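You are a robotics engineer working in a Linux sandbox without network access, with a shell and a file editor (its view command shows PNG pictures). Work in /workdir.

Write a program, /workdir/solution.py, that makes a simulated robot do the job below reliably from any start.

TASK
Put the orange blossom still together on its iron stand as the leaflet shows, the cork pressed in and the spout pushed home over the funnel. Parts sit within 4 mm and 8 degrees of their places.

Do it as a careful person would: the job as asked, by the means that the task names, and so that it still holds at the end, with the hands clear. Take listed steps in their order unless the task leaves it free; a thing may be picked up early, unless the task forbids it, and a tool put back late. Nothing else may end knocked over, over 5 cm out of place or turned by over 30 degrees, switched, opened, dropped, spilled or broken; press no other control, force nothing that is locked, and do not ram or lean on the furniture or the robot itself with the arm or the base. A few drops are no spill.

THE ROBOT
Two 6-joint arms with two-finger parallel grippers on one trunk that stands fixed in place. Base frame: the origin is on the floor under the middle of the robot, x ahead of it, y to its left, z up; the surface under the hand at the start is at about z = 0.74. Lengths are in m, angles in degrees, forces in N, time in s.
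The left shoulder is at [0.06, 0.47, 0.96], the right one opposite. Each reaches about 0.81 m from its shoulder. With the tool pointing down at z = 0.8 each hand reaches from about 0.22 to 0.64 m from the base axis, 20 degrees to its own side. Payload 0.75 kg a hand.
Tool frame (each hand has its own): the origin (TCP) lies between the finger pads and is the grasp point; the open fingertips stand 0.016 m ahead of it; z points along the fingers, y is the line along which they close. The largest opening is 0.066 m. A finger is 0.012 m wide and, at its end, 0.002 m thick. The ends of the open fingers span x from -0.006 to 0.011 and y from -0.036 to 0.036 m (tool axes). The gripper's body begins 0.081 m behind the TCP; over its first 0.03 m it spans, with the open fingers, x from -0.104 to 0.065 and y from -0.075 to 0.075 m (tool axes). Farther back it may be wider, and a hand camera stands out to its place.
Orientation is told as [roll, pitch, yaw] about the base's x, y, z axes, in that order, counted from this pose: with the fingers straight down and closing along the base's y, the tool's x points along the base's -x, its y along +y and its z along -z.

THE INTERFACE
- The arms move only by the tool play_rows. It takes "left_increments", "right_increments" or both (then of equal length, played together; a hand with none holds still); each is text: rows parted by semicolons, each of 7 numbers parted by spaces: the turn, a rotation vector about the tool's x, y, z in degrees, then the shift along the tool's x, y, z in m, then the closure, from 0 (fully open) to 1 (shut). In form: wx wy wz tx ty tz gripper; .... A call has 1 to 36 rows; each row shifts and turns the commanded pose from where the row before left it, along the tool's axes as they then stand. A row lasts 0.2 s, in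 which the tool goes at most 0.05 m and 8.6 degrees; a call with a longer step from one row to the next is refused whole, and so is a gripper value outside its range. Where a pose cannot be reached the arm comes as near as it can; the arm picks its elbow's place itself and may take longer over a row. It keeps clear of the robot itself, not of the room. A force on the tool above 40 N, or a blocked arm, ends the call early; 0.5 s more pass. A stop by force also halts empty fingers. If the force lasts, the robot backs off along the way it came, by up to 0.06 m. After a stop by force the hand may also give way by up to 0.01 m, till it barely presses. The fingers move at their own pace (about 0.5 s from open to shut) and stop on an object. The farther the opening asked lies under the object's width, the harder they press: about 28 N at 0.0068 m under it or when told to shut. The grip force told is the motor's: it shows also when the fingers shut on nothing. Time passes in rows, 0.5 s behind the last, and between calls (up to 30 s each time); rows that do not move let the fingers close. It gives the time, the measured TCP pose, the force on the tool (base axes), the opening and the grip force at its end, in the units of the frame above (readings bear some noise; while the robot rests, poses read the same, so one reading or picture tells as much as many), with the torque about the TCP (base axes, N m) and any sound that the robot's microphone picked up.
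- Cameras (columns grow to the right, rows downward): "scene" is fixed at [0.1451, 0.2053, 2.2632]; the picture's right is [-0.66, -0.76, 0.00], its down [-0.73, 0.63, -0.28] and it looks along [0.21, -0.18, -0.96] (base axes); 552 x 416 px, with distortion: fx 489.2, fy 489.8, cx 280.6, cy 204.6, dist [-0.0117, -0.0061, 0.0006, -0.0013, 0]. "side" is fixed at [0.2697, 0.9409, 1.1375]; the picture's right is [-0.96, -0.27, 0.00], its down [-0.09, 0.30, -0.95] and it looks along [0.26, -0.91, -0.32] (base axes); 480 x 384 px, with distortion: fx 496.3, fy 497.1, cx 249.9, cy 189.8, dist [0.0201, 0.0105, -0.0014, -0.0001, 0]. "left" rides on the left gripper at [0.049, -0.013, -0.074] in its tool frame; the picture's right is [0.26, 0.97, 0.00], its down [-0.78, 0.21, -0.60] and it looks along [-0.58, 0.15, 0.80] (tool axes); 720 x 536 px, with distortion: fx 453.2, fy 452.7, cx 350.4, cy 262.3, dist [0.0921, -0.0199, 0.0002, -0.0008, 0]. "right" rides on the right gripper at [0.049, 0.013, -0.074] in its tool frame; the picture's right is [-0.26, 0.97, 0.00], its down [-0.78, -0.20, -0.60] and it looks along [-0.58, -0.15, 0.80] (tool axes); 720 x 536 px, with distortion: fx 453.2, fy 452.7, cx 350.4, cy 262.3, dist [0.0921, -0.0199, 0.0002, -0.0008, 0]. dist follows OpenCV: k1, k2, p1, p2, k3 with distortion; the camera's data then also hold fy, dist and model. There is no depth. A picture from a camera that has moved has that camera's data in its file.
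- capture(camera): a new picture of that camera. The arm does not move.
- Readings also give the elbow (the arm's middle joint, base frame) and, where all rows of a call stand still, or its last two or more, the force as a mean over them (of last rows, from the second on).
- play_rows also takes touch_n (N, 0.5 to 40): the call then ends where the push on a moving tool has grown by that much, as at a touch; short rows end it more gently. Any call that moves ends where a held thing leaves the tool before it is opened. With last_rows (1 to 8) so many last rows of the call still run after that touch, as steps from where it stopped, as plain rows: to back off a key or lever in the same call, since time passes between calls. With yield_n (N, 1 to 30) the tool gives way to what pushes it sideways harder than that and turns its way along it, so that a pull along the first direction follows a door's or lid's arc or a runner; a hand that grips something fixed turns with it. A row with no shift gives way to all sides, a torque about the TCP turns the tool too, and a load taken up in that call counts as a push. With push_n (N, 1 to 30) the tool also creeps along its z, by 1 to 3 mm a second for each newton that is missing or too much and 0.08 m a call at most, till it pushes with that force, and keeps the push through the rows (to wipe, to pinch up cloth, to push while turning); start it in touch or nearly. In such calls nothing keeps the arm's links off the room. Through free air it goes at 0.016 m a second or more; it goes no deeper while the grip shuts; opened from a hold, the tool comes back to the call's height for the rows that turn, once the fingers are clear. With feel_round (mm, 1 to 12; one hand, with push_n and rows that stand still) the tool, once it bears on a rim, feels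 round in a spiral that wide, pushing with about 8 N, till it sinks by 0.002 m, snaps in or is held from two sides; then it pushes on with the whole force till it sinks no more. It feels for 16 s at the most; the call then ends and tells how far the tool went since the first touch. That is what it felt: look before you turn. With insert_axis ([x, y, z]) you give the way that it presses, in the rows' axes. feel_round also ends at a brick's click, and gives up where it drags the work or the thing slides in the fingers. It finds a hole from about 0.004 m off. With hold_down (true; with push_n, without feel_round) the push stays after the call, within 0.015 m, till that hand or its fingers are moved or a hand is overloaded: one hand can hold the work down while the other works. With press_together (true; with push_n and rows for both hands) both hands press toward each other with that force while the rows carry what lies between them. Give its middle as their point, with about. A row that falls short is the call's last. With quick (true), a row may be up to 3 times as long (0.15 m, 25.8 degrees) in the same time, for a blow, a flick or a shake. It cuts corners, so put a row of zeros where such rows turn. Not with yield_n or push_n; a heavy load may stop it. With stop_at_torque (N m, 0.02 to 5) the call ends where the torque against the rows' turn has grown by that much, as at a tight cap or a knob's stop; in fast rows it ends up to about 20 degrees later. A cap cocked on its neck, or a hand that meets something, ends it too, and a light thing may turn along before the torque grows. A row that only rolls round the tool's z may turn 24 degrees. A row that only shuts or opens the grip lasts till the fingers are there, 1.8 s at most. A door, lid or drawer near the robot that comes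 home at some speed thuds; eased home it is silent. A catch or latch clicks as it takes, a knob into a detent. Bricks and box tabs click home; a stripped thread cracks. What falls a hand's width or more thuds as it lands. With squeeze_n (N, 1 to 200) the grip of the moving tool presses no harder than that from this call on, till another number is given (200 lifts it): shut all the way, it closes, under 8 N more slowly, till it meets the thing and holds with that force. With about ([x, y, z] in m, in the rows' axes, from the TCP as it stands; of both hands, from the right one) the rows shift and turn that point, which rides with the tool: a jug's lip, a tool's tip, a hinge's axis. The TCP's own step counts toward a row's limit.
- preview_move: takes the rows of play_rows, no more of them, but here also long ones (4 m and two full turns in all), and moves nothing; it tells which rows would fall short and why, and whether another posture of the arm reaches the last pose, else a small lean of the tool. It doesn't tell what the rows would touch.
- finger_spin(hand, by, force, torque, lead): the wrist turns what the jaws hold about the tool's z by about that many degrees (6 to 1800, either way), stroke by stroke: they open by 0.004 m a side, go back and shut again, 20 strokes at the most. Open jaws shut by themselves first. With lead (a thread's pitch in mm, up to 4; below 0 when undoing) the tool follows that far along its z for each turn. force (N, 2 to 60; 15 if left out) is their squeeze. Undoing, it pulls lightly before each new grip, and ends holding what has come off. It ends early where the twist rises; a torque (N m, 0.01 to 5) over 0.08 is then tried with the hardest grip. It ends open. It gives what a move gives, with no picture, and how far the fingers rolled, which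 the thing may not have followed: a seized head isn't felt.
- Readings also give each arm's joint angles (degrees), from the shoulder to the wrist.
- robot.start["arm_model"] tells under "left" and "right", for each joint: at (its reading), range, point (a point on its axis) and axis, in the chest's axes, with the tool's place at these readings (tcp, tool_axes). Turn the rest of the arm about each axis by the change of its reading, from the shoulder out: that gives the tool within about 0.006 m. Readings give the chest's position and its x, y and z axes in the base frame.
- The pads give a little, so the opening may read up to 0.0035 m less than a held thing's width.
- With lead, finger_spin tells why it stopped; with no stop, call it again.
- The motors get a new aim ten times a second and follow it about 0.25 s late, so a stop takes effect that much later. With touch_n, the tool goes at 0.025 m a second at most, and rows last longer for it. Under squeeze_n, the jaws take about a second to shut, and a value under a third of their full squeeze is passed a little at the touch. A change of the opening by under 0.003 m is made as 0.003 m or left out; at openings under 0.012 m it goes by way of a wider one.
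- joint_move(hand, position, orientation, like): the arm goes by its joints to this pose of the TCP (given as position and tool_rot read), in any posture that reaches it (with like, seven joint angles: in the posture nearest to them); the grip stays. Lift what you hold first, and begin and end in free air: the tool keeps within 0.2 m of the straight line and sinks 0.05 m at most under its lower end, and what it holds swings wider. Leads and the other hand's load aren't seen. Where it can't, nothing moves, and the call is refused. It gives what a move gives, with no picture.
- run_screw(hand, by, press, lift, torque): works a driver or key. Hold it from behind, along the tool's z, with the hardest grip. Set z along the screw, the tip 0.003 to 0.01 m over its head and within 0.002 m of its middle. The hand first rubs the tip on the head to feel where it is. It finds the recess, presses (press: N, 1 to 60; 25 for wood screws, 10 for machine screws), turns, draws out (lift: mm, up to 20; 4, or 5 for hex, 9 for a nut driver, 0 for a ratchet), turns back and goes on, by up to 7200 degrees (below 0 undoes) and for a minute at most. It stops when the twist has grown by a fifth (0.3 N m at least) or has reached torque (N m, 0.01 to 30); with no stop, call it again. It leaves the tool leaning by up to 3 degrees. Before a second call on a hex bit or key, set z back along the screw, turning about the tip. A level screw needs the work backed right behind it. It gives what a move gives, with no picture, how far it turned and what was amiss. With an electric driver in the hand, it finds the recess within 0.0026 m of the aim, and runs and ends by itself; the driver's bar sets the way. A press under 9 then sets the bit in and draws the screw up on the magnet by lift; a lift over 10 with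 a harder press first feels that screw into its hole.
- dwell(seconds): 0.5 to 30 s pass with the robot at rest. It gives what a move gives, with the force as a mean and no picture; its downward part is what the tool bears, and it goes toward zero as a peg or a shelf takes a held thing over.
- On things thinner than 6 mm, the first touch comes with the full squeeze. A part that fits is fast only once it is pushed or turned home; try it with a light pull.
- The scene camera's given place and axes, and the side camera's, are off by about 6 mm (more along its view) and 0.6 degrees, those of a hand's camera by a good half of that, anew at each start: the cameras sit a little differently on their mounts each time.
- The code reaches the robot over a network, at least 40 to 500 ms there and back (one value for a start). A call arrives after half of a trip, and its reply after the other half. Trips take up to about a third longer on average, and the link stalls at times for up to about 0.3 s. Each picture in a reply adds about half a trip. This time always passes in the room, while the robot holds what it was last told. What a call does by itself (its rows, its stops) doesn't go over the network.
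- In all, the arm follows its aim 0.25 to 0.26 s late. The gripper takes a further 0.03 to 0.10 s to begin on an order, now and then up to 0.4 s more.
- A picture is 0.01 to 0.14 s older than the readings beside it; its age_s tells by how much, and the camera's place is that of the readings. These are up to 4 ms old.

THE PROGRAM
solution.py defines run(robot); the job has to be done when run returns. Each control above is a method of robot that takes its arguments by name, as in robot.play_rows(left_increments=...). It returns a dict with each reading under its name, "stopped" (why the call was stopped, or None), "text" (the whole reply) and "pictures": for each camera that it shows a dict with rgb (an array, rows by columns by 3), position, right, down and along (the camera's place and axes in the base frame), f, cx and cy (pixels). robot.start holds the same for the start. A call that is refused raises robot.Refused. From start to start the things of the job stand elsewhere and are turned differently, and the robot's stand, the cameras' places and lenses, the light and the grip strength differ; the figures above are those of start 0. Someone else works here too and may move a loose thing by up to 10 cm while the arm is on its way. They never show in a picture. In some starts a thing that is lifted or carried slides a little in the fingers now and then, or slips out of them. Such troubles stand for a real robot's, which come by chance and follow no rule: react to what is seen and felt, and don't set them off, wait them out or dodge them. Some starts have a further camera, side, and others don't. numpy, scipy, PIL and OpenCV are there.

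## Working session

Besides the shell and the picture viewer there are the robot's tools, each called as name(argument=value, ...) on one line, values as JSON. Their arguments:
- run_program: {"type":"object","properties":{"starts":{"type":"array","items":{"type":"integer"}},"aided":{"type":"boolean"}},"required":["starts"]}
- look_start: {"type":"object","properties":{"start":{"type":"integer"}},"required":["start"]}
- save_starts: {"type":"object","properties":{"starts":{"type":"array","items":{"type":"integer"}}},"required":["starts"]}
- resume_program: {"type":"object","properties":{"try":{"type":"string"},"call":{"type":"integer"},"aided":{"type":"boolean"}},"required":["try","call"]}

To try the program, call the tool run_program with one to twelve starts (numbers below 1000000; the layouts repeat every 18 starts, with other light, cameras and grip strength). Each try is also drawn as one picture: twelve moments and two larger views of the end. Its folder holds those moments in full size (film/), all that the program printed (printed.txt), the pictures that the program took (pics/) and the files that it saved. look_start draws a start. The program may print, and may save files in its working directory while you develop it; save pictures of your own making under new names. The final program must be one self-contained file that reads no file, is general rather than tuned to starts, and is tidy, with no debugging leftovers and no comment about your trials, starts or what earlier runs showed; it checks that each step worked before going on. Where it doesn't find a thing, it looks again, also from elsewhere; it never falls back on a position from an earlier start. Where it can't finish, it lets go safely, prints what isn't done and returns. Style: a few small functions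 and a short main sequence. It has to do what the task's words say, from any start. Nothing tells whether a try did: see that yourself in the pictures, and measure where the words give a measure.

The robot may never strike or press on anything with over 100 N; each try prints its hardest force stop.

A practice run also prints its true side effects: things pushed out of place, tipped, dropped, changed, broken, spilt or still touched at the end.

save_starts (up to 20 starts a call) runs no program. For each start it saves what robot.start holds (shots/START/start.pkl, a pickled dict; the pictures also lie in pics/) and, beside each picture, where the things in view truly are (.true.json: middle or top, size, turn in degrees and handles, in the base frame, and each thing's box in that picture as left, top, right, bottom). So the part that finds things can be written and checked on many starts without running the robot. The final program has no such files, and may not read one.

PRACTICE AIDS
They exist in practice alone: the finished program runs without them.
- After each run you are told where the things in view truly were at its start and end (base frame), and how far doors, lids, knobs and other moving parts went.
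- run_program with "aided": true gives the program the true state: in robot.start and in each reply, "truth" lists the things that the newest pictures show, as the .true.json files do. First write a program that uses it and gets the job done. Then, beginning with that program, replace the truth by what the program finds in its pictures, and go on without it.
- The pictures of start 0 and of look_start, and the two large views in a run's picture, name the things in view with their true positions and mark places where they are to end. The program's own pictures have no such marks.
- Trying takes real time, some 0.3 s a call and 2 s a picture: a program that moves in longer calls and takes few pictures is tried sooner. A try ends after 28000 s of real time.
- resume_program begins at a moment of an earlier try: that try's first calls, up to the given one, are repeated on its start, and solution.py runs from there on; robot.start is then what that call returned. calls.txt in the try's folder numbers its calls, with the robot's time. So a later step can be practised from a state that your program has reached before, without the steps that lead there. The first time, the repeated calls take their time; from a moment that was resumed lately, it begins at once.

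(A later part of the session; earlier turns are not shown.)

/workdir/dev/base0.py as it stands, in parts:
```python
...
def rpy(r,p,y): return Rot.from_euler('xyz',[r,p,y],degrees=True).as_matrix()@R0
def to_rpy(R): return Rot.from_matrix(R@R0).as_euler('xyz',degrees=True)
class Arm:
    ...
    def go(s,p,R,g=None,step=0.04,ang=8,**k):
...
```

View /workdir/runs/003_start8/film.png

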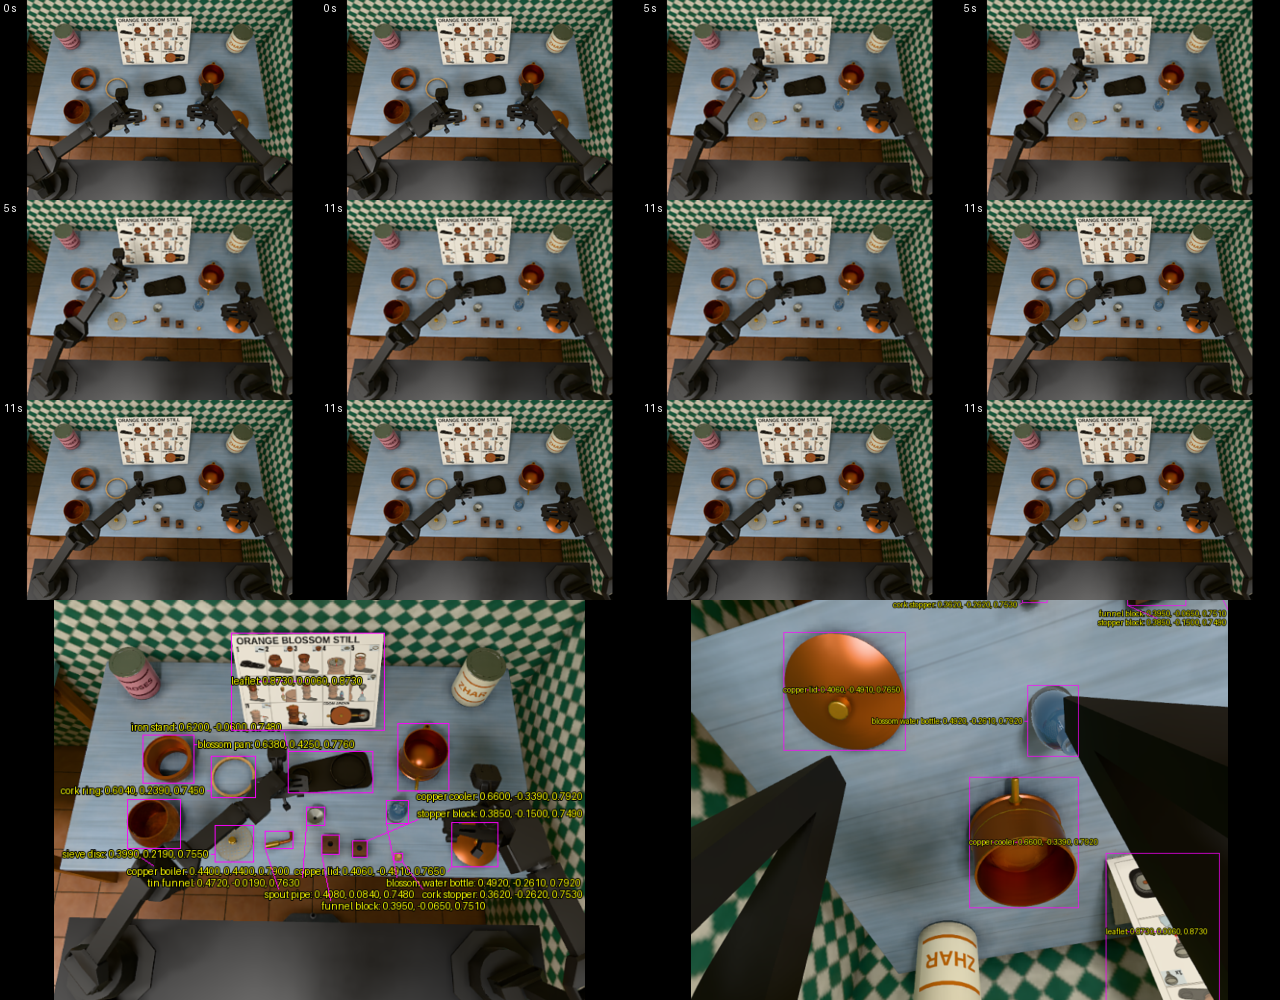

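```bash
cd /workdir; cat > mont.py <<'E'
import sys,cv2,numpy as np
# usage: mont.py out cols [rot] files...
out=sys.argv[1]; cols=int(sys.argv[2]); fs=sys.argv[3:]; rot=False; sc=1
while fs[0] in('rot',) or fs[0].startswith('x'):
    if fs[0]=='rot': rot=True
    else: sc=float(fs[0][1:])
    fs=fs[1:]
ims=[cv2.imread(f) for f in fs]
H=max(i.shape[0] for i in ims); W=max(i.shape[1] for i in ims)
o=[]
for f,i in zip(fs,ims):
    if rot: i=i[::-1,::-1].copy()
    c=np.zeros((H,W,3),np.uint8); c[:i.shape[0],:i.shape[1]]=i
    if sc!=1: c=cv2.resize(c,None,fx=sc,fy=sc,interpolation=cv2.INTER_AREA if sc<1 else cv2.INTER_CUBIC)
    cv2.putText(c,f.split('/')[-1][:-4],(3,14),0,0.5,(0,255,255),1); o.append(c)
while len(o)%cols: o.append(np.zeros_like(o[0]))
cv2.imwrite(out,np.vstack([np.hstack(o[r:r+cols]) for r in range(0,len(o),cols)]))
E
python3 mont.py v/a.png 2 rot runs/003_start8/pics/0{08,10,14,19}_left.png
```

```text
(no output)
```

View /workdir/v/a.png

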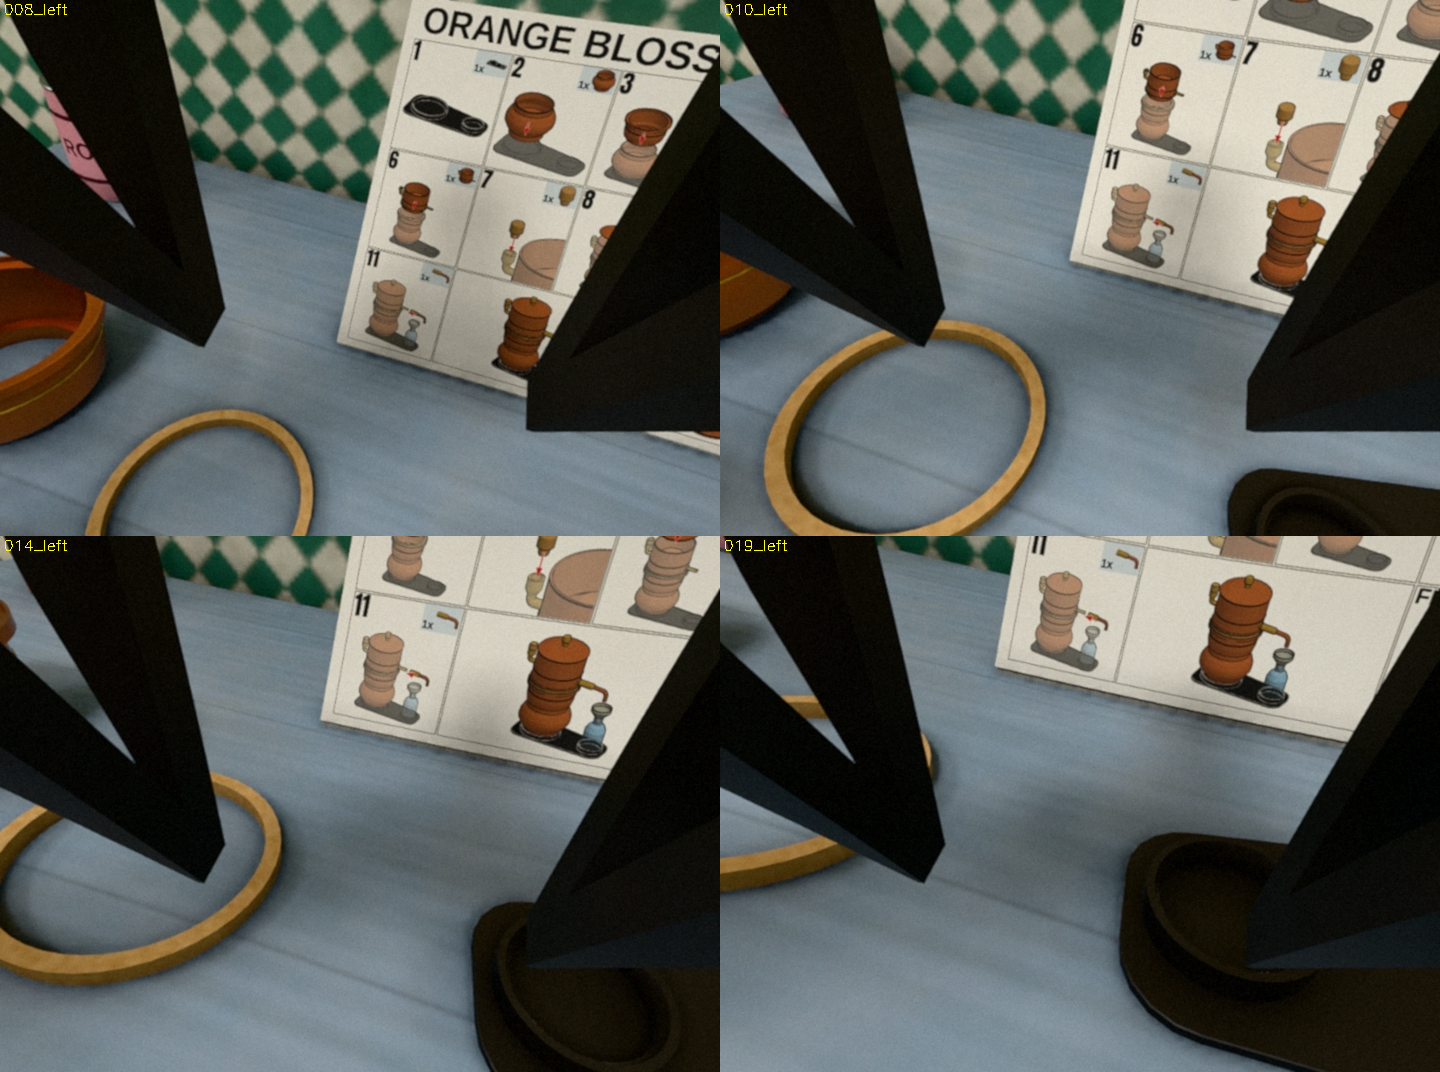

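```bash
cd /workdir; cat > dev/kin0.py <<'E'
import numpy as np
from scipy.spatial.transform import Rotation as Rot
UP=np.hypot(0.3,0.06); FORE=0.3; HAND=0.1998; BEND=np.arctan2(0.06,0.3)
def rz(a): c,s=np.cos(a),np.sin(a); return np.array([[c,-s,0],[s,c,0],[0,0,1.]])
def ry(a): c,s=np.cos(a),np.sin(a); return np.array([[c,0,s],[0,1,0],[-s,0,c]])
def rx(a): c,s=np.cos(a),np.sin(a); return np.array([[1,0,0],[0,c,-s],[0,s,c]])
def shoulder(side): return np.array([0.06,0.47*side,0.96])
def fk(side,q):
    """side +1 left, -1 right; q 6 joints in deg"""
    q=np.radians(q); m=-side
    R=rz(m*q[0]); p=shoulder(side)+R@ry(q[1]+BEND)@[0,0,UP]
    R=R@ry(q[1]+q[2]); w=p+R@[0,0,FORE]
    R=R@rz(m*q[3])@ry(q[4])@rz(m*q[5])
    return w+R@[0,0,HAND],R
def ik(side,p,R,flip=False):
    m=-side; w=p-R[:,2]*HAND-shoulder(side)
    a=np.arctan2(w[1],w[0]); r=np.hypot(w[0],w[1]); d=np.linalg.norm(w)
    if d>UP+FORE: return None,d
    inner=np.arccos((UP**2+d*d-FORE**2)/(2*UP*d)); el=np.pi-np.arccos((UP**2+FORE**2-d*d)/(2*UP*FORE))
    up=np.arctan2(r,w[2])-inner
    q2=up-BEND; q3=el+BEND
    M=(rz(a)@ry(q2+q3)).T@R
    q5=np.arccos(np.clip(M[2,2],-1,1)); q4=np.arctan2(M[1,2],M[0,2]); q6=np.arctan2(M[2,1],-M[2,0])
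    if flip:
        q5=-q5; q4=q4-np.sign(q4)*np.pi; q6=q6-np.sign(q6)*np.pi
    return np.degrees([m*a,q2,q3,m*q4,q5,m*q6]),d
E
python3 - <<'E'
import sys; sys.path.insert(0,'/workdir/dev')
from kin0 import *; from base0 import rpy,to_rpy
import pickle
for i in (0,1,5):
  d=pickle.load(open(f'/workdir/shots/{i}/start.pkl','rb'))
  for n,s in(('left',1),('right',-1)):
    q=np.array(d['arm_model'][n]['at'])[[0,1,3,4,5,6]]
    p,R=fk(s,q); print(p.round(4),d[n+'_position'],to_rpy(R).round(2),d[n+'_tool_rot'],ik(s,np.array(d[n+'_position']),rpy(*d[n+'_tool_rot']))[0].round(2),q, d['arm_model'][n]['point'][1])
for i in range(18):
  d=pickle.load(open(f'/workdir/shots/{i}/start.pkl','rb'))
  print(i,d['arm_model']['left']['point'][1],d['chest position'],d['left_position'],d['right_position'],[(k,v['rgb'].shape[:2],v['f']) for k,v in d['pictures'].items()], d['pictures']['scene']['position'])
E
```

```text
[0.2733 0.0994 1.0659] [0.2731, 0.0997, 1.066] [ 0.68  0.35 -0.07] [0.7, 0.3, 0.0] [ 6.012e+01  1.411e+01  7.025e+01 -9.000e-02  9.639e+01  6.011e+01] [ 6.010e+01  1.419e+01  7.015e+01 -4.000e-02  9.642e+01  6.002e+01] [0.06, 0.47, 0.0]
[ 0.3535 -0.2242  1.0486] [0.3532, -0.2246, 1.0486] [-0.33  0.36 -0.02] [-0.3, 0.3, -0.1] [ 3.995e+01  4.600e+00  8.651e+01 -4.000e-02  8.931e+01  4.005e+01] [ 3.995e+01  4.740e+00  8.634e+01 -2.000e-02  8.941e+01  3.997e+01] [0.06, -0.47, 0.0]
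[0.2815 0.0699 1.0569] [0.2812, 0.0702, 1.057] [ 0.7   0.38 -0.12] [0.7, 0.3, -0.1] [ 6.108e+01  2.063e+01  6.225e+01 -8.000e-02  9.787e+01  6.097e+01] [ 6.103e+01  2.076e+01  6.208e+01 -1.000e-02  9.796e+01  6.091e+01] [0.06, 0.47, 0.0]
[ 0.3069 -0.1772  1.0696] [0.3064, -0.1776, 1.0696] [-0.46  0.34  0.09] [-0.5, 0.3, 0.0] [ 4.993e+01  4.780e+00  8.227e+01 -9.000e-02  9.352e+01  4.992e+01] [ 4.989e+01  4.900e+00  8.212e+01 -4.000e-02  9.355e+01  4.980e+01] [0.06, -0.47, 0.0]
[0.3314 0.1252 0.9937] [0.3313, 0.1257, 0.9939] [ 0.62  0.53 -0.08] [0.6, 0.5, 0.0] [5.175e+01 1.662e+01 8.039e+01 2.000e-02 8.377e+01 5.175e+01] [5.178e+01 1.675e+01 8.024e+01 3.000e-02 8.383e+01 5.169e+01] [0.06, 0.47, 0.0]
[ 0.4015 -0.2491  1.0038] [0.4014, -0.2494, 1.004] [-0.36  0.38  0.16] [-0.4, 0.3, 0.1] [32.95  9.96 87.96 -0.17 82.55 32.88] [32.95 10.03 87.89 -0.1  82.59 32.8 ] [0.06, -0.47, 0.0]
0 [0.06, 0.47, 0.0] [-0.0001, -0.0001, 0.9601] [0.2731, 0.0997, 1.066] [0.3532, -0.2246, 1.0486] [('scene', (416, 552), 489.2), ('right', (536, 720), 453.2), ('left', (536, 720), 453.2), ('side', (384, 480), 496.3)] [0.1451 0.2053 2.2632]
1 [0.06, 0.47, 0.0] [-0.0002, -0.0, 0.9602] [0.2812, 0.0702, 1.057] [0.3064, -0.1776, 1.0696] [('scene', (416, 552), 429.3), ('right', (536, 720), 453.2), ('left', (536, 720), 453.2), ('side', (384, 480), 528.6)] [ 0.2915 -0.1599  1.9396]
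2 [0.06, 0.47, 0.0] [0.0, 0.0, 0.9598] [0.2818, 0.0709, 1.0732] [0.372, -0.3171, 1.0012] [('scene', (416, 552), 414.6), ('right', (536, 720), 453.2), ('left', (536, 720), 453.2), ('side', (384, 480), 528.6)] [0.1582 0.1181 1.9573]
3 [0.06, 0.47, 0.0] [-0.0003, -0.0001, 0.9599] [0.3465, 0.0723, 0.9856] [0.3109, -0.1695, 1.0785] [('scene', (416, 552), 425.0), ('right', (536, 720), 453.2), ('left', (536, 720), 453.2), ('side', (384, 480), 486.9)] [0.7051 0.0103 1.9299]
4 [0.06, 0.47, 0.0] [0.0, -0.0, 0.9601] [0.3513, 0.0453, 1.0212] [0.3572, -0.2177, 1.0391] [('scene', (416, 552), 428.4), ('right', (536, 720), 453.2), ('left', (536, 720), 453.2), ('side', (384, 480), 440.7)] [ 0.0913 -0.4398  2.1863]
5 [0.06, 0.47, 0.0] [-0.0002, 0.0, 0.96] [0.3313, 0.1257, 0.9939] [0.4014, -0.2494, 1.004] [('scene', (416, 552), 510.7), ('right', (536, 720), 453.2), ('left', (536, 720), 453.2), ('side', (384, 480), 391.6)] [ 0.5596 -0.0526  2.2499]
6 [0.06, 0.47, 0.0] [0.0, 0.0, 0.96] [0.3225, 0.1468, 1.0102] [0.3213, -0.1502, 1.0588] [('scene', (416, 552), 282.4), ('right', (536, 720), 453.2), ('left', (536, 720), 453.2), ('side', (384, 480), 433.6)] [0.5405 0.1328 1.9506]
7 [0.06, 0.47, 0.0] [0.0, -0.0002, 0.9599] [0.3777, 0.1799, 0.9783] [0.3359, -0.1109, 0.993] [('scene', (416, 552), 398.6), ('right', (536, 720), 453.2), ('left', (536, 720), 453.2), ('side', (384, 480), 393.3)] [ 0.2222 -0.1451  1.9277]
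8 [0.06, 0.47, 0.0] [0.0001, 0.0002, 0.96] [0.3367, 0.1097, 1.0404] [0.356, -0.2196, 1.0529] [('scene', (416, 552), 409.9), ('right', (536, 720), 453.2), ('left', (536, 720), 453.2), ('side', (384, 480), 485.7)] [ 0.1623 -0.0458  1.8976]
9 [0.06, 0.47, 0.0] [-0.0001, -0.0002, 0.9599] [0.3221, 0.1474, 1.035] [0.2734, -0.6272, 0.9674] [('scene', (416, 552), 450.8), ('right', (536, 720), 453.2), ('left', (536, 720), 453.2), ('side', (384, 480), 528.6)] [0.1231 0.0495 1.9789]
10 [0.06, 0.47, 0.0] [-0.0001, 0.0, 0.9602] [0.3635, 0.2067, 1.0463] [0.3335, -0.1186, 0.9908] [('scene', (416, 552), 406.6), ('right', (536, 720), 453.2), ('left', (536, 720), 453.2), ('side', (384, 480), 519.2)] [0.177  0.3445 1.8972]
11 [0.06, 0.47, 0.0] [0.0, -0.0002, 0.96] [0.4106, 0.2399, 1.0002] [0.2839, -0.0581, 1.0347] [('scene', (416, 552), 552.4), ('right', (536, 720), 453.2), ('left', (536, 720), 453.2), ('side', (384, 480), 528.6)] [0.0579 0.3152 2.1953]
12 [0.06, 0.47, 0.0] [-0.0, -0.0001, 0.9601] [0.3451, 0.0782, 0.9918] [0.4103, -0.3248, 0.9731] [('scene', (416, 552), 430.8), ('right', (536, 720), 453.2), ('left', (536, 720), 453.2), ('side', (384, 480), 528.6)] [ 0.1271 -0.0301  1.9263]
13 [0.06, 0.47, 0.0] [0.0, -0.0001, 0.9601] [0.3728, 0.1903, 0.9882] [0.3431, -0.0873, 1.015] [('scene', (416, 552), 404.8), ('right', (536, 720), 453.2), ('left', (536, 720), 453.2), ('side', (384, 480), 477.2)] [0.042  0.1745 1.9159]
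14 [0.06, 0.47, 0.0] [0.0, 0.0, 0.96] [0.341, 0.0945, 0.9745] [0.4029, -0.2298, 1.0072] [('scene', (416, 552), 404.0), ('right', (536, 720), 453.2), ('left', (536, 720), 453.2), ('side', (384, 480), 463.2)] [ 0.2233 -0.2307  1.8895]
15 [0.06, 0.47, 0.0] [-0.0001, -0.0001, 0.9599] [0.3422, 0.0907, 0.9926] [0.3932, -0.2507, 1.0077] [('scene', (416, 552), 390.3), ('right', (536, 720), 453.2), ('left', (536, 720), 453.2), ('side', (384, 480), 463.5)] [0.1285 0.1234 1.8164]
16 [0.06, 0.47, 0.0] [-0.0001, 0.0002, 0.96] [0.3448, 0.0813, 1.0374] [0.3859, -0.2987, 1.0053] [('scene', (416, 552), 552.4), ('right', (536, 720), 453.2), ('left', (536, 720), 453.2), ('side', (384, 480), 442.6)] [0.0625 0.1412 2.2354]
17 [0.06, 0.47, 0.0] [-0.0003, 0.0001, 0.9601] [0.3302, 0.1289, 1.0144] [0.4212, -0.2706, 1.0085] [('scene', (416, 552), 402.5), ('right', (536, 720), 453.2), ('left', (536, 720), 453.2), ('side', (384, 480), 528.6)] [ 0.2355 -0.0064  1.8863]
```

```bash
cd /workdir; cat dev/base0.py dev/kin0.py > dev/lib0.py; cat >> dev/lib0.py <<'E'
def ori(az,tilt,spin=0): return rz(np.radians(az))@ry(np.radians(180-tilt))@rz(np.radians(spin))
def az_of(side,p): s=shoulder(side); return np.degrees(np.arctan2(p[1]-s[1],p[0]-s[0]))
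E
cat dev/lib0.py > solution.py; cat >> solution.py <<'E'
def run(robot):
    L=Arm(robot,'left'); Rr=Arm(robot,'right')
    d=Rr.go([0.35,-0.45,1.08],rpy(0,0,0))
    for i in range(3): Rr.go(Rr.cp,Rr.cR)
    for i in range(6): Rr.go(Rr.cp+[0.001,0,0],Rr.cR)
    for i in range(6): Rr.go(Rr.cp+[-0.002,0,0],Rr.cR)
    for i in range(6): Rr.go(Rr.cp+[0,0,-0.002],Rr.cR)
    for i in range(6): Rr.go(Rr.cp+[0,0,0.002],Rr.cR)
    for i in range(6): Rr.go(Rr.cp+[0,0.002,0],Rr.cR)
    for i in range(6): Rr.go(Rr.cp+[0,-0.002,0],Rr.cR)
    L.go([0.5,0.2,1.05],ori(-30,40),g=0)
    for p,az,t in [([0.68,0.12,0.95],-20,50),([0.68,0.07,0.93],-30,50),([0.68,0.04,0.96],-45,55),([0.68,0.1,0.88],-30,45),([0.66,0.05,0.88],-45,45)]:
        R=ori(az,t); print(ik(1,np.array(p),R))
        L.go(p,R); robot.capture(camera='left')
    L.go([0.4,0.35,1.08],ori(0,10))
    Rr.go([0.5,-0.3,1.08],ori(30,40))
    for p,az,t in [([0.68,-0.14,0.96],20,55),([0.68,-0.09,0.93],30,50),([0.68,-0.1,0.88],20,45)]:
        R=ori(az,t); print(ik(-1,np.array(p),R))
        Rr.go(p,R); robot.capture(camera='right')
E
```

```text
(no output)
```

run_program(starts=[8], aided=true)

```text
start 8: the program ran to its end; ended at 49 s after 59 calls; force stops 0; side effects: none; picture: runs/004_start8/film.png
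truly, at the start (base frame, m): iron stand middle [0.62, -0.06, 0.748], turned 101.0 degrees; copper boiler middle [0.44, 0.44, 0.79], turned 10.0 degrees; blossom pan middle [0.638, 0.425, 0.776], turned -91.0 degrees; sieve disc middle [0.399, 0.219, 0.755], turned -169.0 degrees; cork ring middle [0.604, 0.239, 0.745], turned 162.0 degrees; copper cooler middle [0.66, -0.339, 0.792], turned 170.0 degrees; copper lid middle [0.406, -0.491, 0.765], turned 173.0 degrees; blossom water bottle middle [0.492, -0.261, 0.792], turned -117.0 degrees; tin funnel middle [0.472, -0.019, 0.763], turned 32.0 degrees; spout pipe middle [0.408, 0.084, 0.748], turned -76.0 degrees; cork stopper middle [0.362, -0.262, 0.753], turned -86.0 degrees; stopper block middle [0.385, -0.15, 0.749], turned -90.0 degrees; funnel block middle [0.395, -0.065, 0.751], turned -90.0 degrees
truly, at the end (base frame, m): iron stand middle [0.62, -0.06, 0.748], turned 101.0 degrees; copper boiler middle [0.44, 0.44, 0.79], turned 10.0 degrees; blossom pan middle [0.638, 0.425, 0.776], turned -91.0 degrees; sieve disc middle [0.399, 0.219, 0.755], turned -169.0 degrees; cork ring middle [0.604, 0.239, 0.745], turned 162.0 degrees; copper cooler middle [0.66, -0.339, 0.792], turned 170.0 degrees; copper lid middle [0.406, -0.491, 0.765], turned 173.0 degrees; blossom water bottle middle [0.492, -0.261, 0.792], turned -117.0 degrees; tin funnel middle [0.472, -0.019, 0.763], turned 32.0 degrees; spout pipe middle [0.408, 0.084, 0.748], turned -76.0 degrees; cork stopper middle [0.362, -0.262, 0.753], turned -86.0 degrees; leaflet middle [0.873, 0.006, 0.873], turned -88.0 degrees; funnel block middle [0.395, -0.065, 0.751], turned -90.0 degrees; stopper block middle [0.385, -0.15, 0.749], turned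 -90.0 degrees
ft cmd [0.5  0.2  1.05] [  0. -40. -30.] got [0.5009 0.2002 1.0398] [-0.3, -38.5, -29.6] F [ 6.  -4.4  1.6] stop None t 33.4 []
(array([ 32.0090762 ,  48.25548929,  48.74182036, -16.25325628,
        34.71402026,  21.26246526]), np.float64(0.5739027877222201))
left cmd [0.68 0.12 0.95] [  0. -50. -20.] got [0.6787 0.1225 0.9529] [-1.0, -49.7, -19.3] F [-9.4  6.  -1.2] stop None t 35.2 []
(array([33.56828549, 57.50246212, 34.81772917, -4.45958287, 37.81868428,
        5.82093621]), np.float64(0.593236797370374))
left cmd [0.68 0.07 0.93] [  0. -50. -30.] got [0.6803 0.0721 0.932 ] [-0.5, -49.7, -29.3] F [-12.    7.7  -1.4] stop None t 36.2 []
(array([ 31.93189966,  64.84524963,  17.22435762,  15.27546899,
        44.66979443, -18.57522429]), np.float64(0.6051343407069405))
left cmd [0.68 0.04 0.96] [ -0. -55. -45.] got [0.6806 0.0399 0.9625] [-0.5, -55.2, -44.4] F [-2.1  0.3  0.4] stop None t 37.4 []
(array([31.02900256, 57.34623219, 42.26170823, -1.25599976, 35.40318086,
        1.75146876]), np.float64(0.583973611411104))
left cmd [0.68 0.1  0.88] [ -0. -45. -30.] got [0.6732 0.1034 0.8491] [-0.8, -42.1, -29.9] F [ 0.  -0.5 -2.5] stop None t 38.8 []
(array([ 32.62216896,  62.99886279,  31.10370995,  13.01253203,
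        42.31213868, -18.51870699]), np.float64(0.5969248281140836))
left cmd [0.66 0.05 0.88] [  0. -45. -45.] got [0.6597 0.0522 0.8823] [-0.1, -45.1, -44.7] F [-11.8   7.6   1. ] stop None t 39.8 []
left cmd [0.4  0.35 1.08] [  0. -10.   0.] got [0.4035 0.348  1.0751] [-0.6, -9.9, -0.4] F [ 4.8 -1.7  2.3] stop None t 42.9 []
right cmd [ 0.5  -0.3   1.08] [ -0. -40.  30.] got [ 0.494  -0.3029  1.081 ] [0.5, -39.4, 29.5] F [-4.6 -1.4 -2.9] stop None t 44.8 []
(array([ 30.44593308,  42.79686468,  59.67058331, -21.03795362,
        24.43850387,  25.33481199]), np.float64(0.5527817487443235))
right cmd [ 0.68 -0.14  0.96] [  0. -55.  20.] got [ 0.6787 -0.141   0.9618] [0.5, -54.5, 19.4] F [-8.2 -5.1 -0.1] stop None t 46.8 []
(array([31.90519497, 53.15884994, 43.23958551, -2.63463045, 33.6451085 ,
        3.41866627]), np.float64(0.5825727519794945))
right cmd [ 0.68 -0.09  0.93] [ -0. -50.  30.] got [ 0.6817 -0.0909  0.932 ] [-0.2, -49.8, 29.8] F [-9.9 -7.  -0.4] stop None t 47.8 []
(array([ 33.43306927,  58.49941755,  39.99504424, -15.36591736,
        38.3101543 ,  21.75454324]), np.float64(0.5870570460812621))
right cmd [ 0.68 -0.1   0.88] [  0. -45.  20.] got [ 0.6811 -0.1003  0.881 ] [0.8, -44.8, 19.4] F [-10.9  -8.5   0.1] stop None t 49.1 []
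```

```bash
cd /workdir; head -42 runs/004_start8/printed.txt; ls runs/004_start8/pics/*.png;  python3 mont.py v/a.png 2 rot $(ls runs/004_start8/pics/0[1-9]*_left.png | head -4);  python3 mont.py v/b.png 2 rot $(ls runs/004_start8/pics/0[1-9]*.png | tail -4)
```

```text
right cmd [ 0.35 -0.45  1.08] [0. 0. 0.] got [ 0.3528 -0.4484  1.0765] [0.2, 0.6, 0.1] F [5.  0.3 1.8] stop None t 1.8 []
right cmd [ 0.35 -0.45  1.08] [0. 0. 0.] got [ 0.3521 -0.4499  1.0764] [0.4, 0.6, 0.0] F [5.7 1.  1.8] stop None t 2.5 []
right cmd [ 0.35 -0.45  1.08] [0. 0. 0.] got [ 0.3519 -0.4499  1.0763] [0.4, 0.6, 0.0] F [5.6 0.6 1.4] stop None t 3.3 []
right cmd [ 0.35 -0.45  1.08] [0. 0. 0.] got [ 0.3518 -0.4499  1.0763] [0.4, 0.7, 0.0] F [5.3 0.8 2. ] stop None t 4.0 []
right cmd [ 0.351 -0.45   1.08 ] [0. 0. 0.] got [ 0.3517 -0.45    1.0762] [0.4, 0.7, 0.0] F [3.9 1.2 1.2] stop None t 4.8 []
right cmd [ 0.352 -0.45   1.08 ] [0. 0. 0.] got [ 0.3516 -0.45    1.0763] [0.4, 0.6, 0.0] F [-0.2  0.3 -1.6] stop None t 5.6 []
right cmd [ 0.353 -0.45   1.08 ] [0. 0. 0.] got [ 0.3517 -0.45    1.0765] [0.4, 0.6, 0.0] F [-1.   0.1 -3. ] stop None t 6.3 []
right cmd [ 0.354 -0.45   1.08 ] [0. 0. 0.] got [ 0.352  -0.4497  1.0769] [0.4, 0.5, 0.0] F [-1.4 -0.4 -3.9] stop None t 7.1 []
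right cmd [ 0.355 -0.45   1.08 ] [0. 0. 0.] got [ 0.3522 -0.4497  1.0772] [0.4, 0.5, 0.0] F [-3.4 -0.4 -2.6] stop None t 7.8 []
right cmd [ 0.356 -0.45   1.08 ] [0. 0. 0.] got [ 0.3528 -0.4499  1.0783] [0.4, 0.3, 0.0] F [-4.7  0.3 -2.4] stop None t 8.6 []
right cmd [ 0.354 -0.45   1.08 ] [0. 0. 0.] got [ 0.3532 -0.4509  1.0784] [0.5, 0.2, 0.0] F [-0.9  0.4 -0.3] stop None t 9.4 []
right cmd [ 0.352 -0.45   1.08 ] [0. 0. 0.] got [ 0.3531 -0.4509  1.0784] [0.5, 0.2, 0.0] F [1.8 0.8 1.5] stop None t 10.1 []
right cmd [ 0.35 -0.45  1.08] [0. 0. 0.] got [ 0.3521 -0.4508  1.0774] [0.4, 0.5, 0.0] F [5.2 0.4 2.7] stop None t 10.9 []
right cmd [ 0.348 -0.45   1.08 ] [0. 0. 0.] got [ 0.3502 -0.4506  1.0763] [0.4, 0.6, 0.0] F [6.7 1.8 2.8] stop None t 11.7 []
right cmd [ 0.346 -0.45   1.08 ] [0. 0. 0.] got [ 0.3498 -0.4508  1.0767] [0.4, 0.6, 0.0] F [5.6 0.9 2.6] stop None t 12.4 []
right cmd [ 0.344 -0.45   1.08 ] [0. 0. 0.] got [ 0.3473 -0.4511  1.0766] [0.4, 0.6, 0.0] F [ 4.6 -0.7  1.9] stop None t 13.2 []
right cmd [ 0.344 -0.45   1.078] [0. 0. 0.] got [ 0.3458 -0.451   1.0751] [0.4, 0.8, 0.0] F [5.9 0.3 2.8] stop None t 13.9 []
right cmd [ 0.344 -0.45   1.076] [0. 0. 0.] got [ 0.3457 -0.451   1.0732] [0.4, 0.9, 0.0] F [5.7 0.5 2.6] stop None t 14.7 []
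right cmd [ 0.344 -0.45   1.074] [0. 0. 0.] got [ 0.3459 -0.4508  1.0711] [0.4, 0.8, 0.1] F [ 5.7 -0.7  3.5] stop None t 15.5 []
right cmd [ 0.344 -0.45   1.072] [0. 0. 0.] got [ 0.3457 -0.451   1.0686] [0.4, 0.8, 0.0] F [6.  0.6 2.7] stop None t 16.2 []
right cmd [ 0.344 -0.45   1.07 ] [0. 0. 0.] got [ 0.3457 -0.4509  1.0665] [0.4, 0.8, 0.0] F [5.7 1.8 1.5] stop None t 17.0 []
right cmd [ 0.344 -0.45   1.068] [0. 0. 0.] got [ 0.3455 -0.4507  1.0651] [0.4, 0.9, 0.0] F [4.9 0.7 2.3] stop None t 17.8 []
right cmd [ 0.344 -0.45   1.07 ] [0. 0. 0.] got [ 0.3454 -0.4507  1.065 ] [0.4, 0.9, 0.0] F [ 3.4 -0.2  0.6] stop None t 18.5 []
right cmd [ 0.344 -0.45   1.072] [0. 0. 0.] got [ 0.345  -0.4511  1.065 ] [0.4, 1.0, 0.0] F [ 1.6  0.6 -1.6] stop None t 19.3 []
right cmd [ 0.344 -0.45   1.074] [0. 0. 0.] got [ 0.3444 -0.451   1.0662] [0.4, 1.1, 0.1] F [ 0.5 -0.4 -3.6] stop None t 20.0 []
right cmd [ 0.344 -0.45   1.076] [0. 0. 0.] got [ 0.345  -0.4508  1.0687] [0.4, 0.9, 0.1] F [-0.1  0.  -2.8] stop None t 20.8 []
right cmd [ 0.344 -0.45   1.078] [0. 0. 0.] got [ 0.3447 -0.451   1.0714] [0.4, 1.0, 0.1] F [-0.3 -1.2 -4.2] stop None t 21.6 []
right cmd [ 0.344 -0.45   1.08 ] [0. 0. 0.] got [ 0.3439 -0.451   1.0723] [0.4, 1.1, 0.1] F [ 0.1  0.8 -3.9] stop None t 22.3 []
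right cmd [ 0.344 -0.448  1.08 ] [0. 0. 0.] got [ 0.3442 -0.4501  1.0736] [0.4, 1.0, 0.0] F [ 0.1 -0.1 -3.9] stop None t 23.1 []
right cmd [ 0.344 -0.446  1.08 ] [0. 0. 0.] got [ 0.3445 -0.4479  1.0747] [0.4, 0.9, 0.0] F [-0.4 -0.1 -3.5] stop None t 23.8 []
right cmd [ 0.344 -0.444  1.08 ] [0. 0. 0.] got [ 0.3443 -0.4458  1.0749] [0.4, 0.9, 0.0] F [ 1.   0.1 -2.3] stop None t 24.6 []
right cmd [ 0.344 -0.442  1.08 ] [0. 0. 0.] got [ 0.3443 -0.4439  1.075 ] [0.4, 0.8, 0.0] F [ 2.1  0.1 -1.1] stop None t 25.4 []
right cmd [ 0.344 -0.44   1.08 ] [0. 0. 0.] got [ 0.344  -0.4419  1.0752] [0.4, 0.8, 0.0] F [ 0.5 -0.4 -1.7] stop None t 26.1 []
right cmd [ 0.344 -0.438  1.08 ] [0. 0. 0.] got [ 0.3441 -0.4399  1.0755] [0.4, 0.8, 0.0] F [ 0.4 -0.4 -3.3] stop None t 26.9 []
right cmd [ 0.344 -0.44   1.08 ] [0. 0. 0.] got [ 0.3442 -0.4401  1.0757] [0.4, 0.7, 0.0] F [-1.7 -0.3 -2.2] stop None t 27.6 []
right cmd [ 0.344 -0.442  1.08 ] [0. 0. 0.] got [ 0.3443 -0.4414  1.0758] [0.5, 0.7, 0.1] F [3.4 0.5 0.3] stop None t 28.4 []
right cmd [ 0.344 -0.444  1.08 ] [0. 0. 0.] got [ 0.3443 -0.4439  1.0758] [0.5, 0.7, 0.1] F [ 1.8  0.5 -1.2] stop None t 29.2 []
right cmd [ 0.344 -0.446  1.08 ] [0. 0. 0.] got [ 0.3445 -0.4455  1.076 ] [0.5, 0.7, 0.1] F [ 0.6  0.5 -1.4] stop None t 29.9 []
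right cmd [ 0.344 -0.448  1.08 ] [0. 0. 0.] got [ 0.3449 -0.448   1.0762] [0.5, 0.6, 0.1] F [1.2 0.  0.4] stop None t 30.7 []
right cmd [ 0.344 -0.45   1.08 ] [0. 0. 0.] got [ 0.3448 -0.4494  1.0762] [0.5, 0.6, 0.0] F [3.1 1.1 1.7] stop None t 31.4 []
left cmd [0.5  0.2  1.05] [  0. -40. -30.] got [0.5009 0.2002 1.0398] [-0.3, -38.5, -29.6] F [ 6.  -4.4  1.6] stop None t 33.4 []
(array([ 32.0090762 ,  48.25548929,  48.74182036, -16.25325628,
runs/004_start8/pics/000_left.png
runs/004_start8/pics/000_right.png
runs/004_start8/pics/000_scene.png
runs/004_start8/pics/000_side.png
runs/004_start8/pics/049_left.png
runs/004_start8/pics/051_left.png
runs/004_start8/pics/053_left.png
runs/004_start8/pics/056_left.png
runs/004_start8/pics/058_left.png
runs/004_start8/pics/063_right.png
runs/004_start8/pics/065_right.png
runs/004_start8/pics/067_right.png
```

View /workdir/v/a.png

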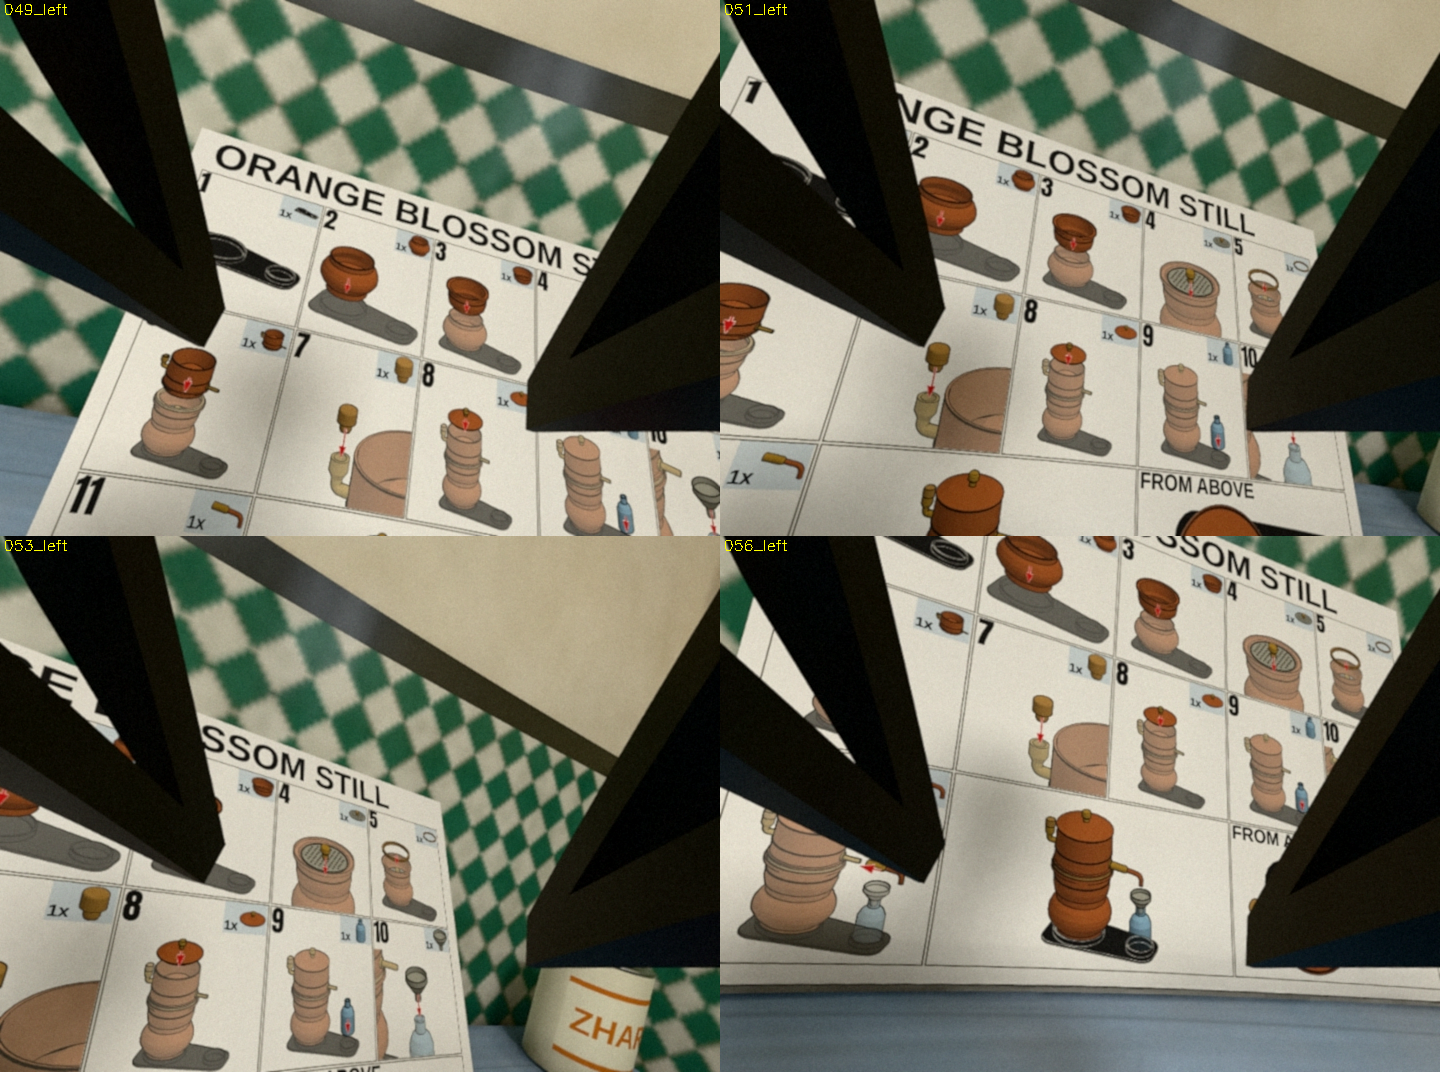

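View /workdir/v/b.png

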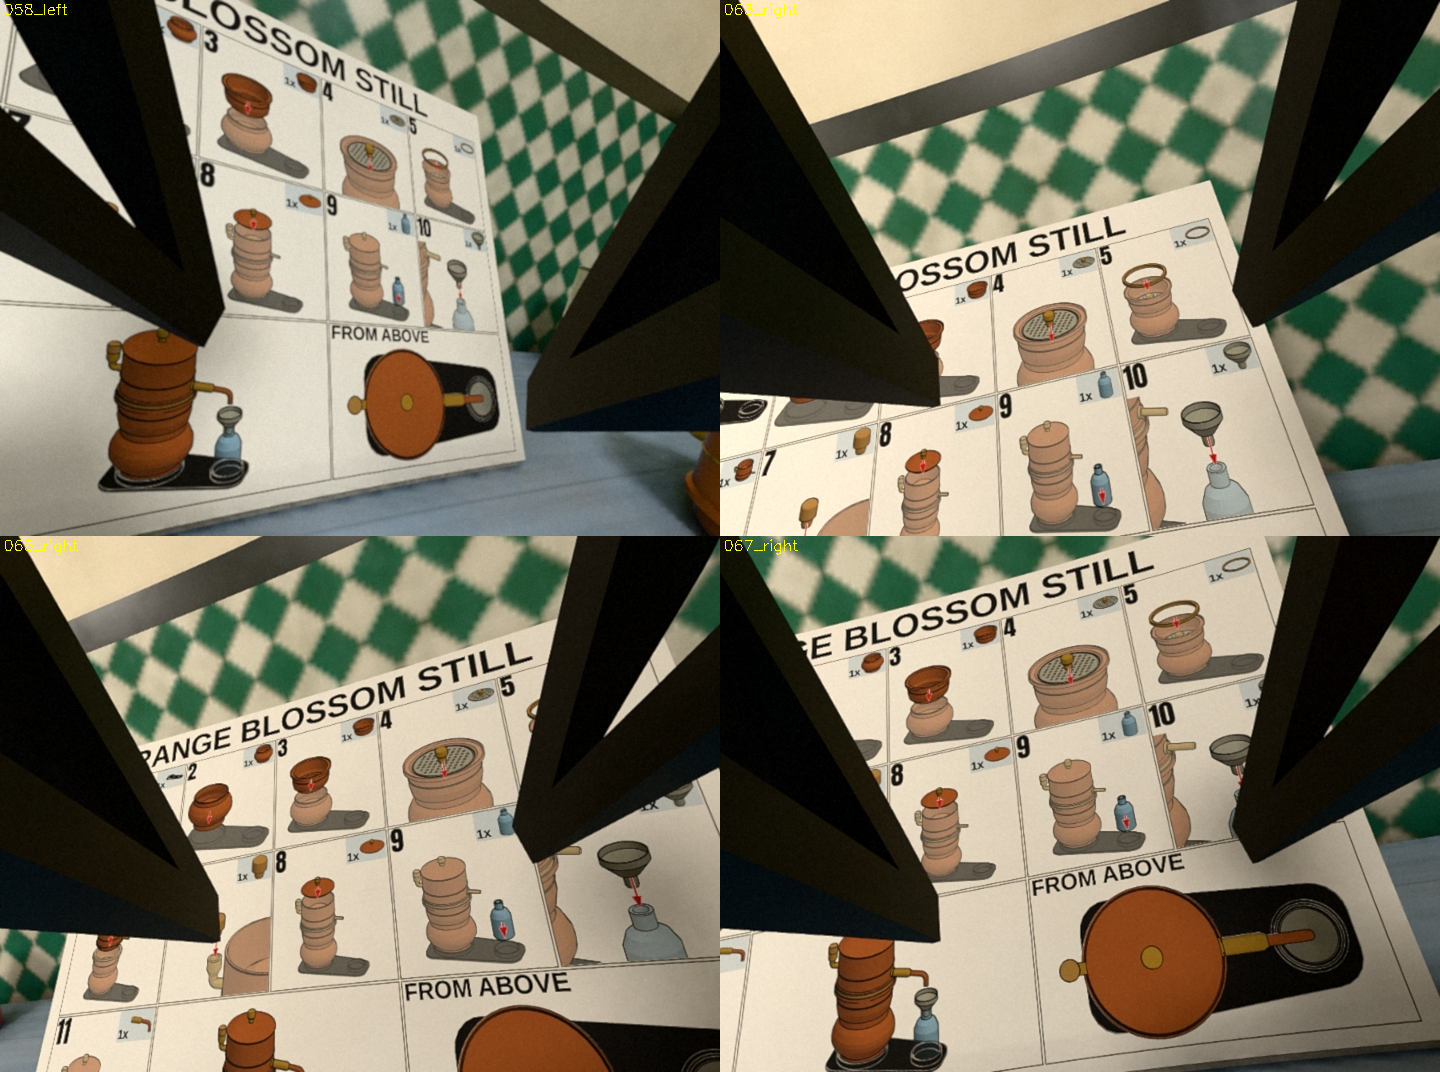

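```bash
cd /workdir; cat >> dev/lib0.py <<'E'
def cam_in_tool(robot,n):
    d=robot.start; c=d['pictures'][n]; R=rpy(*d[n+'_tool_rot']); p=np.array(d[n+'_position'])
    return R.T@(c['position']-p), R.T@np.array([c['right'],c['down'],c['along']]).T
def look_pose(robot,n,target,dist,R,uv=(350,200)):
    t,C=cam_in_tool(robot,n)
    ray=np.array([(uv[0]-350.4)/453.2,(uv[1]-262.3)/452.7,1]); ray/=np.linalg.norm(ray)
    return np.array(target)-R@(t+C@ray*dist)
def things(d):
    return {t['name']:t for t in d['truth']}
E
cat dev/lib0.py > solution.py; cat >> solution.py <<'E'
def run(robot):
    A={'left':Arm(robot,'left'),'right':Arm(robot,'right')}
    print(type(robot.start['truth']), str(robot.start['truth'])[:600])
    T={'stand':[0.62,-0.06,0.748],'boiler':[0.44,0.44,0.79],'pan':[0.638,0.425,0.776],'sieve':[0.399,0.219,0.755],'ring':[0.604,0.239,0.745],'cooler':[0.66,-0.339,0.792],'lid':[0.406,-0.491,0.765],'bottle':[0.492,-0.261,0.792],'funnel':[0.472,-0.019,0.763],'spout':[0.408,0.084,0.748],'cork':[0.362,-0.262,0.753],'sblock':[0.385,-0.15,0.749],'fblock':[0.395,-0.065,0.751]}
    log=[]
    def shot(n,name,dist,daz,tilt,spin=0,uv=(350,200)):
        side=1 if n=='left' else -1; a=A[n]
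        R=ori(az_of(side,T[name])+daz,tilt,spin); p=look_pose(robot,n,T[name],dist,R,uv)
        q,dd=ik(side,p,R)
        if q is None or dd>0.6 or q[1]>69 or q[4]>124: print('skip',name,dd,q); return
        if np.linalg.norm(p[:2]-a.cp[:2])>0.03:
            a.go([*a.cp[:2],max(a.cp[2],0.93)],a.cR); a.go([*p[:2],max(p[2],0.93)],R)
        d=a.go(p,R); c=robot.capture(camera=n); log.append((n,name,d,c))
    A['right'].go([0.3,-0.45,1.08],rpy(0,0,0))
    shot('left','boiler',0.27,0,-15); shot('left','boiler',0.27,0,25)
    shot('left','pan',0.27,0,-15); shot('left','pan',0.24,-25,20)
    shot('left','ring',0.25,0,-10);shot('left','ring',0.22,0,25)
    shot('left','sieve',0.2,0,-15);shot('left','sieve',0.18,-25,30)
    shot('left','spout',0.15,0,-15);shot('left','spout',0.16,10,25);shot('left','spout',0.16,0,10,-60);shot('left','spout',0.16,0,10,60)
    shot('left','funnel',0.16,0,0);shot('left','funnel',0.17,0,35)
    shot('left','stand',0.3,0,10)
    A['left'].go([*A['left'].cp[:2],1.0],A['left'].cR); A['left'].go([0.3,0.35,1.08],rpy(0,0,0))
    shot('right','lid',0.22,0,-15);shot('right','lid',0.2,0,33)
    shot('right','cork',0.13,0,-5);shot('right','cork',0.14,0,30)
    shot('right','sblock',0.14,0,-10);shot('right','fblock',0.14,0,-5)
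    shot('right','bottle',0.22,0,-10);shot('right','bottle',0.2,0,40)
    shot('right','cooler',0.3,0,-10);shot('right','cooler',0.25,0,30);shot('right','cooler',0.27,0,15,60);shot('right','cooler',0.27,0,15,-70)
    shot('right','stand',0.3,0,5);shot('right','stand',0.24,0,30)
    pickle.dump(log,open('log.pkl','wb'))
E
```

```text
(no output)
```

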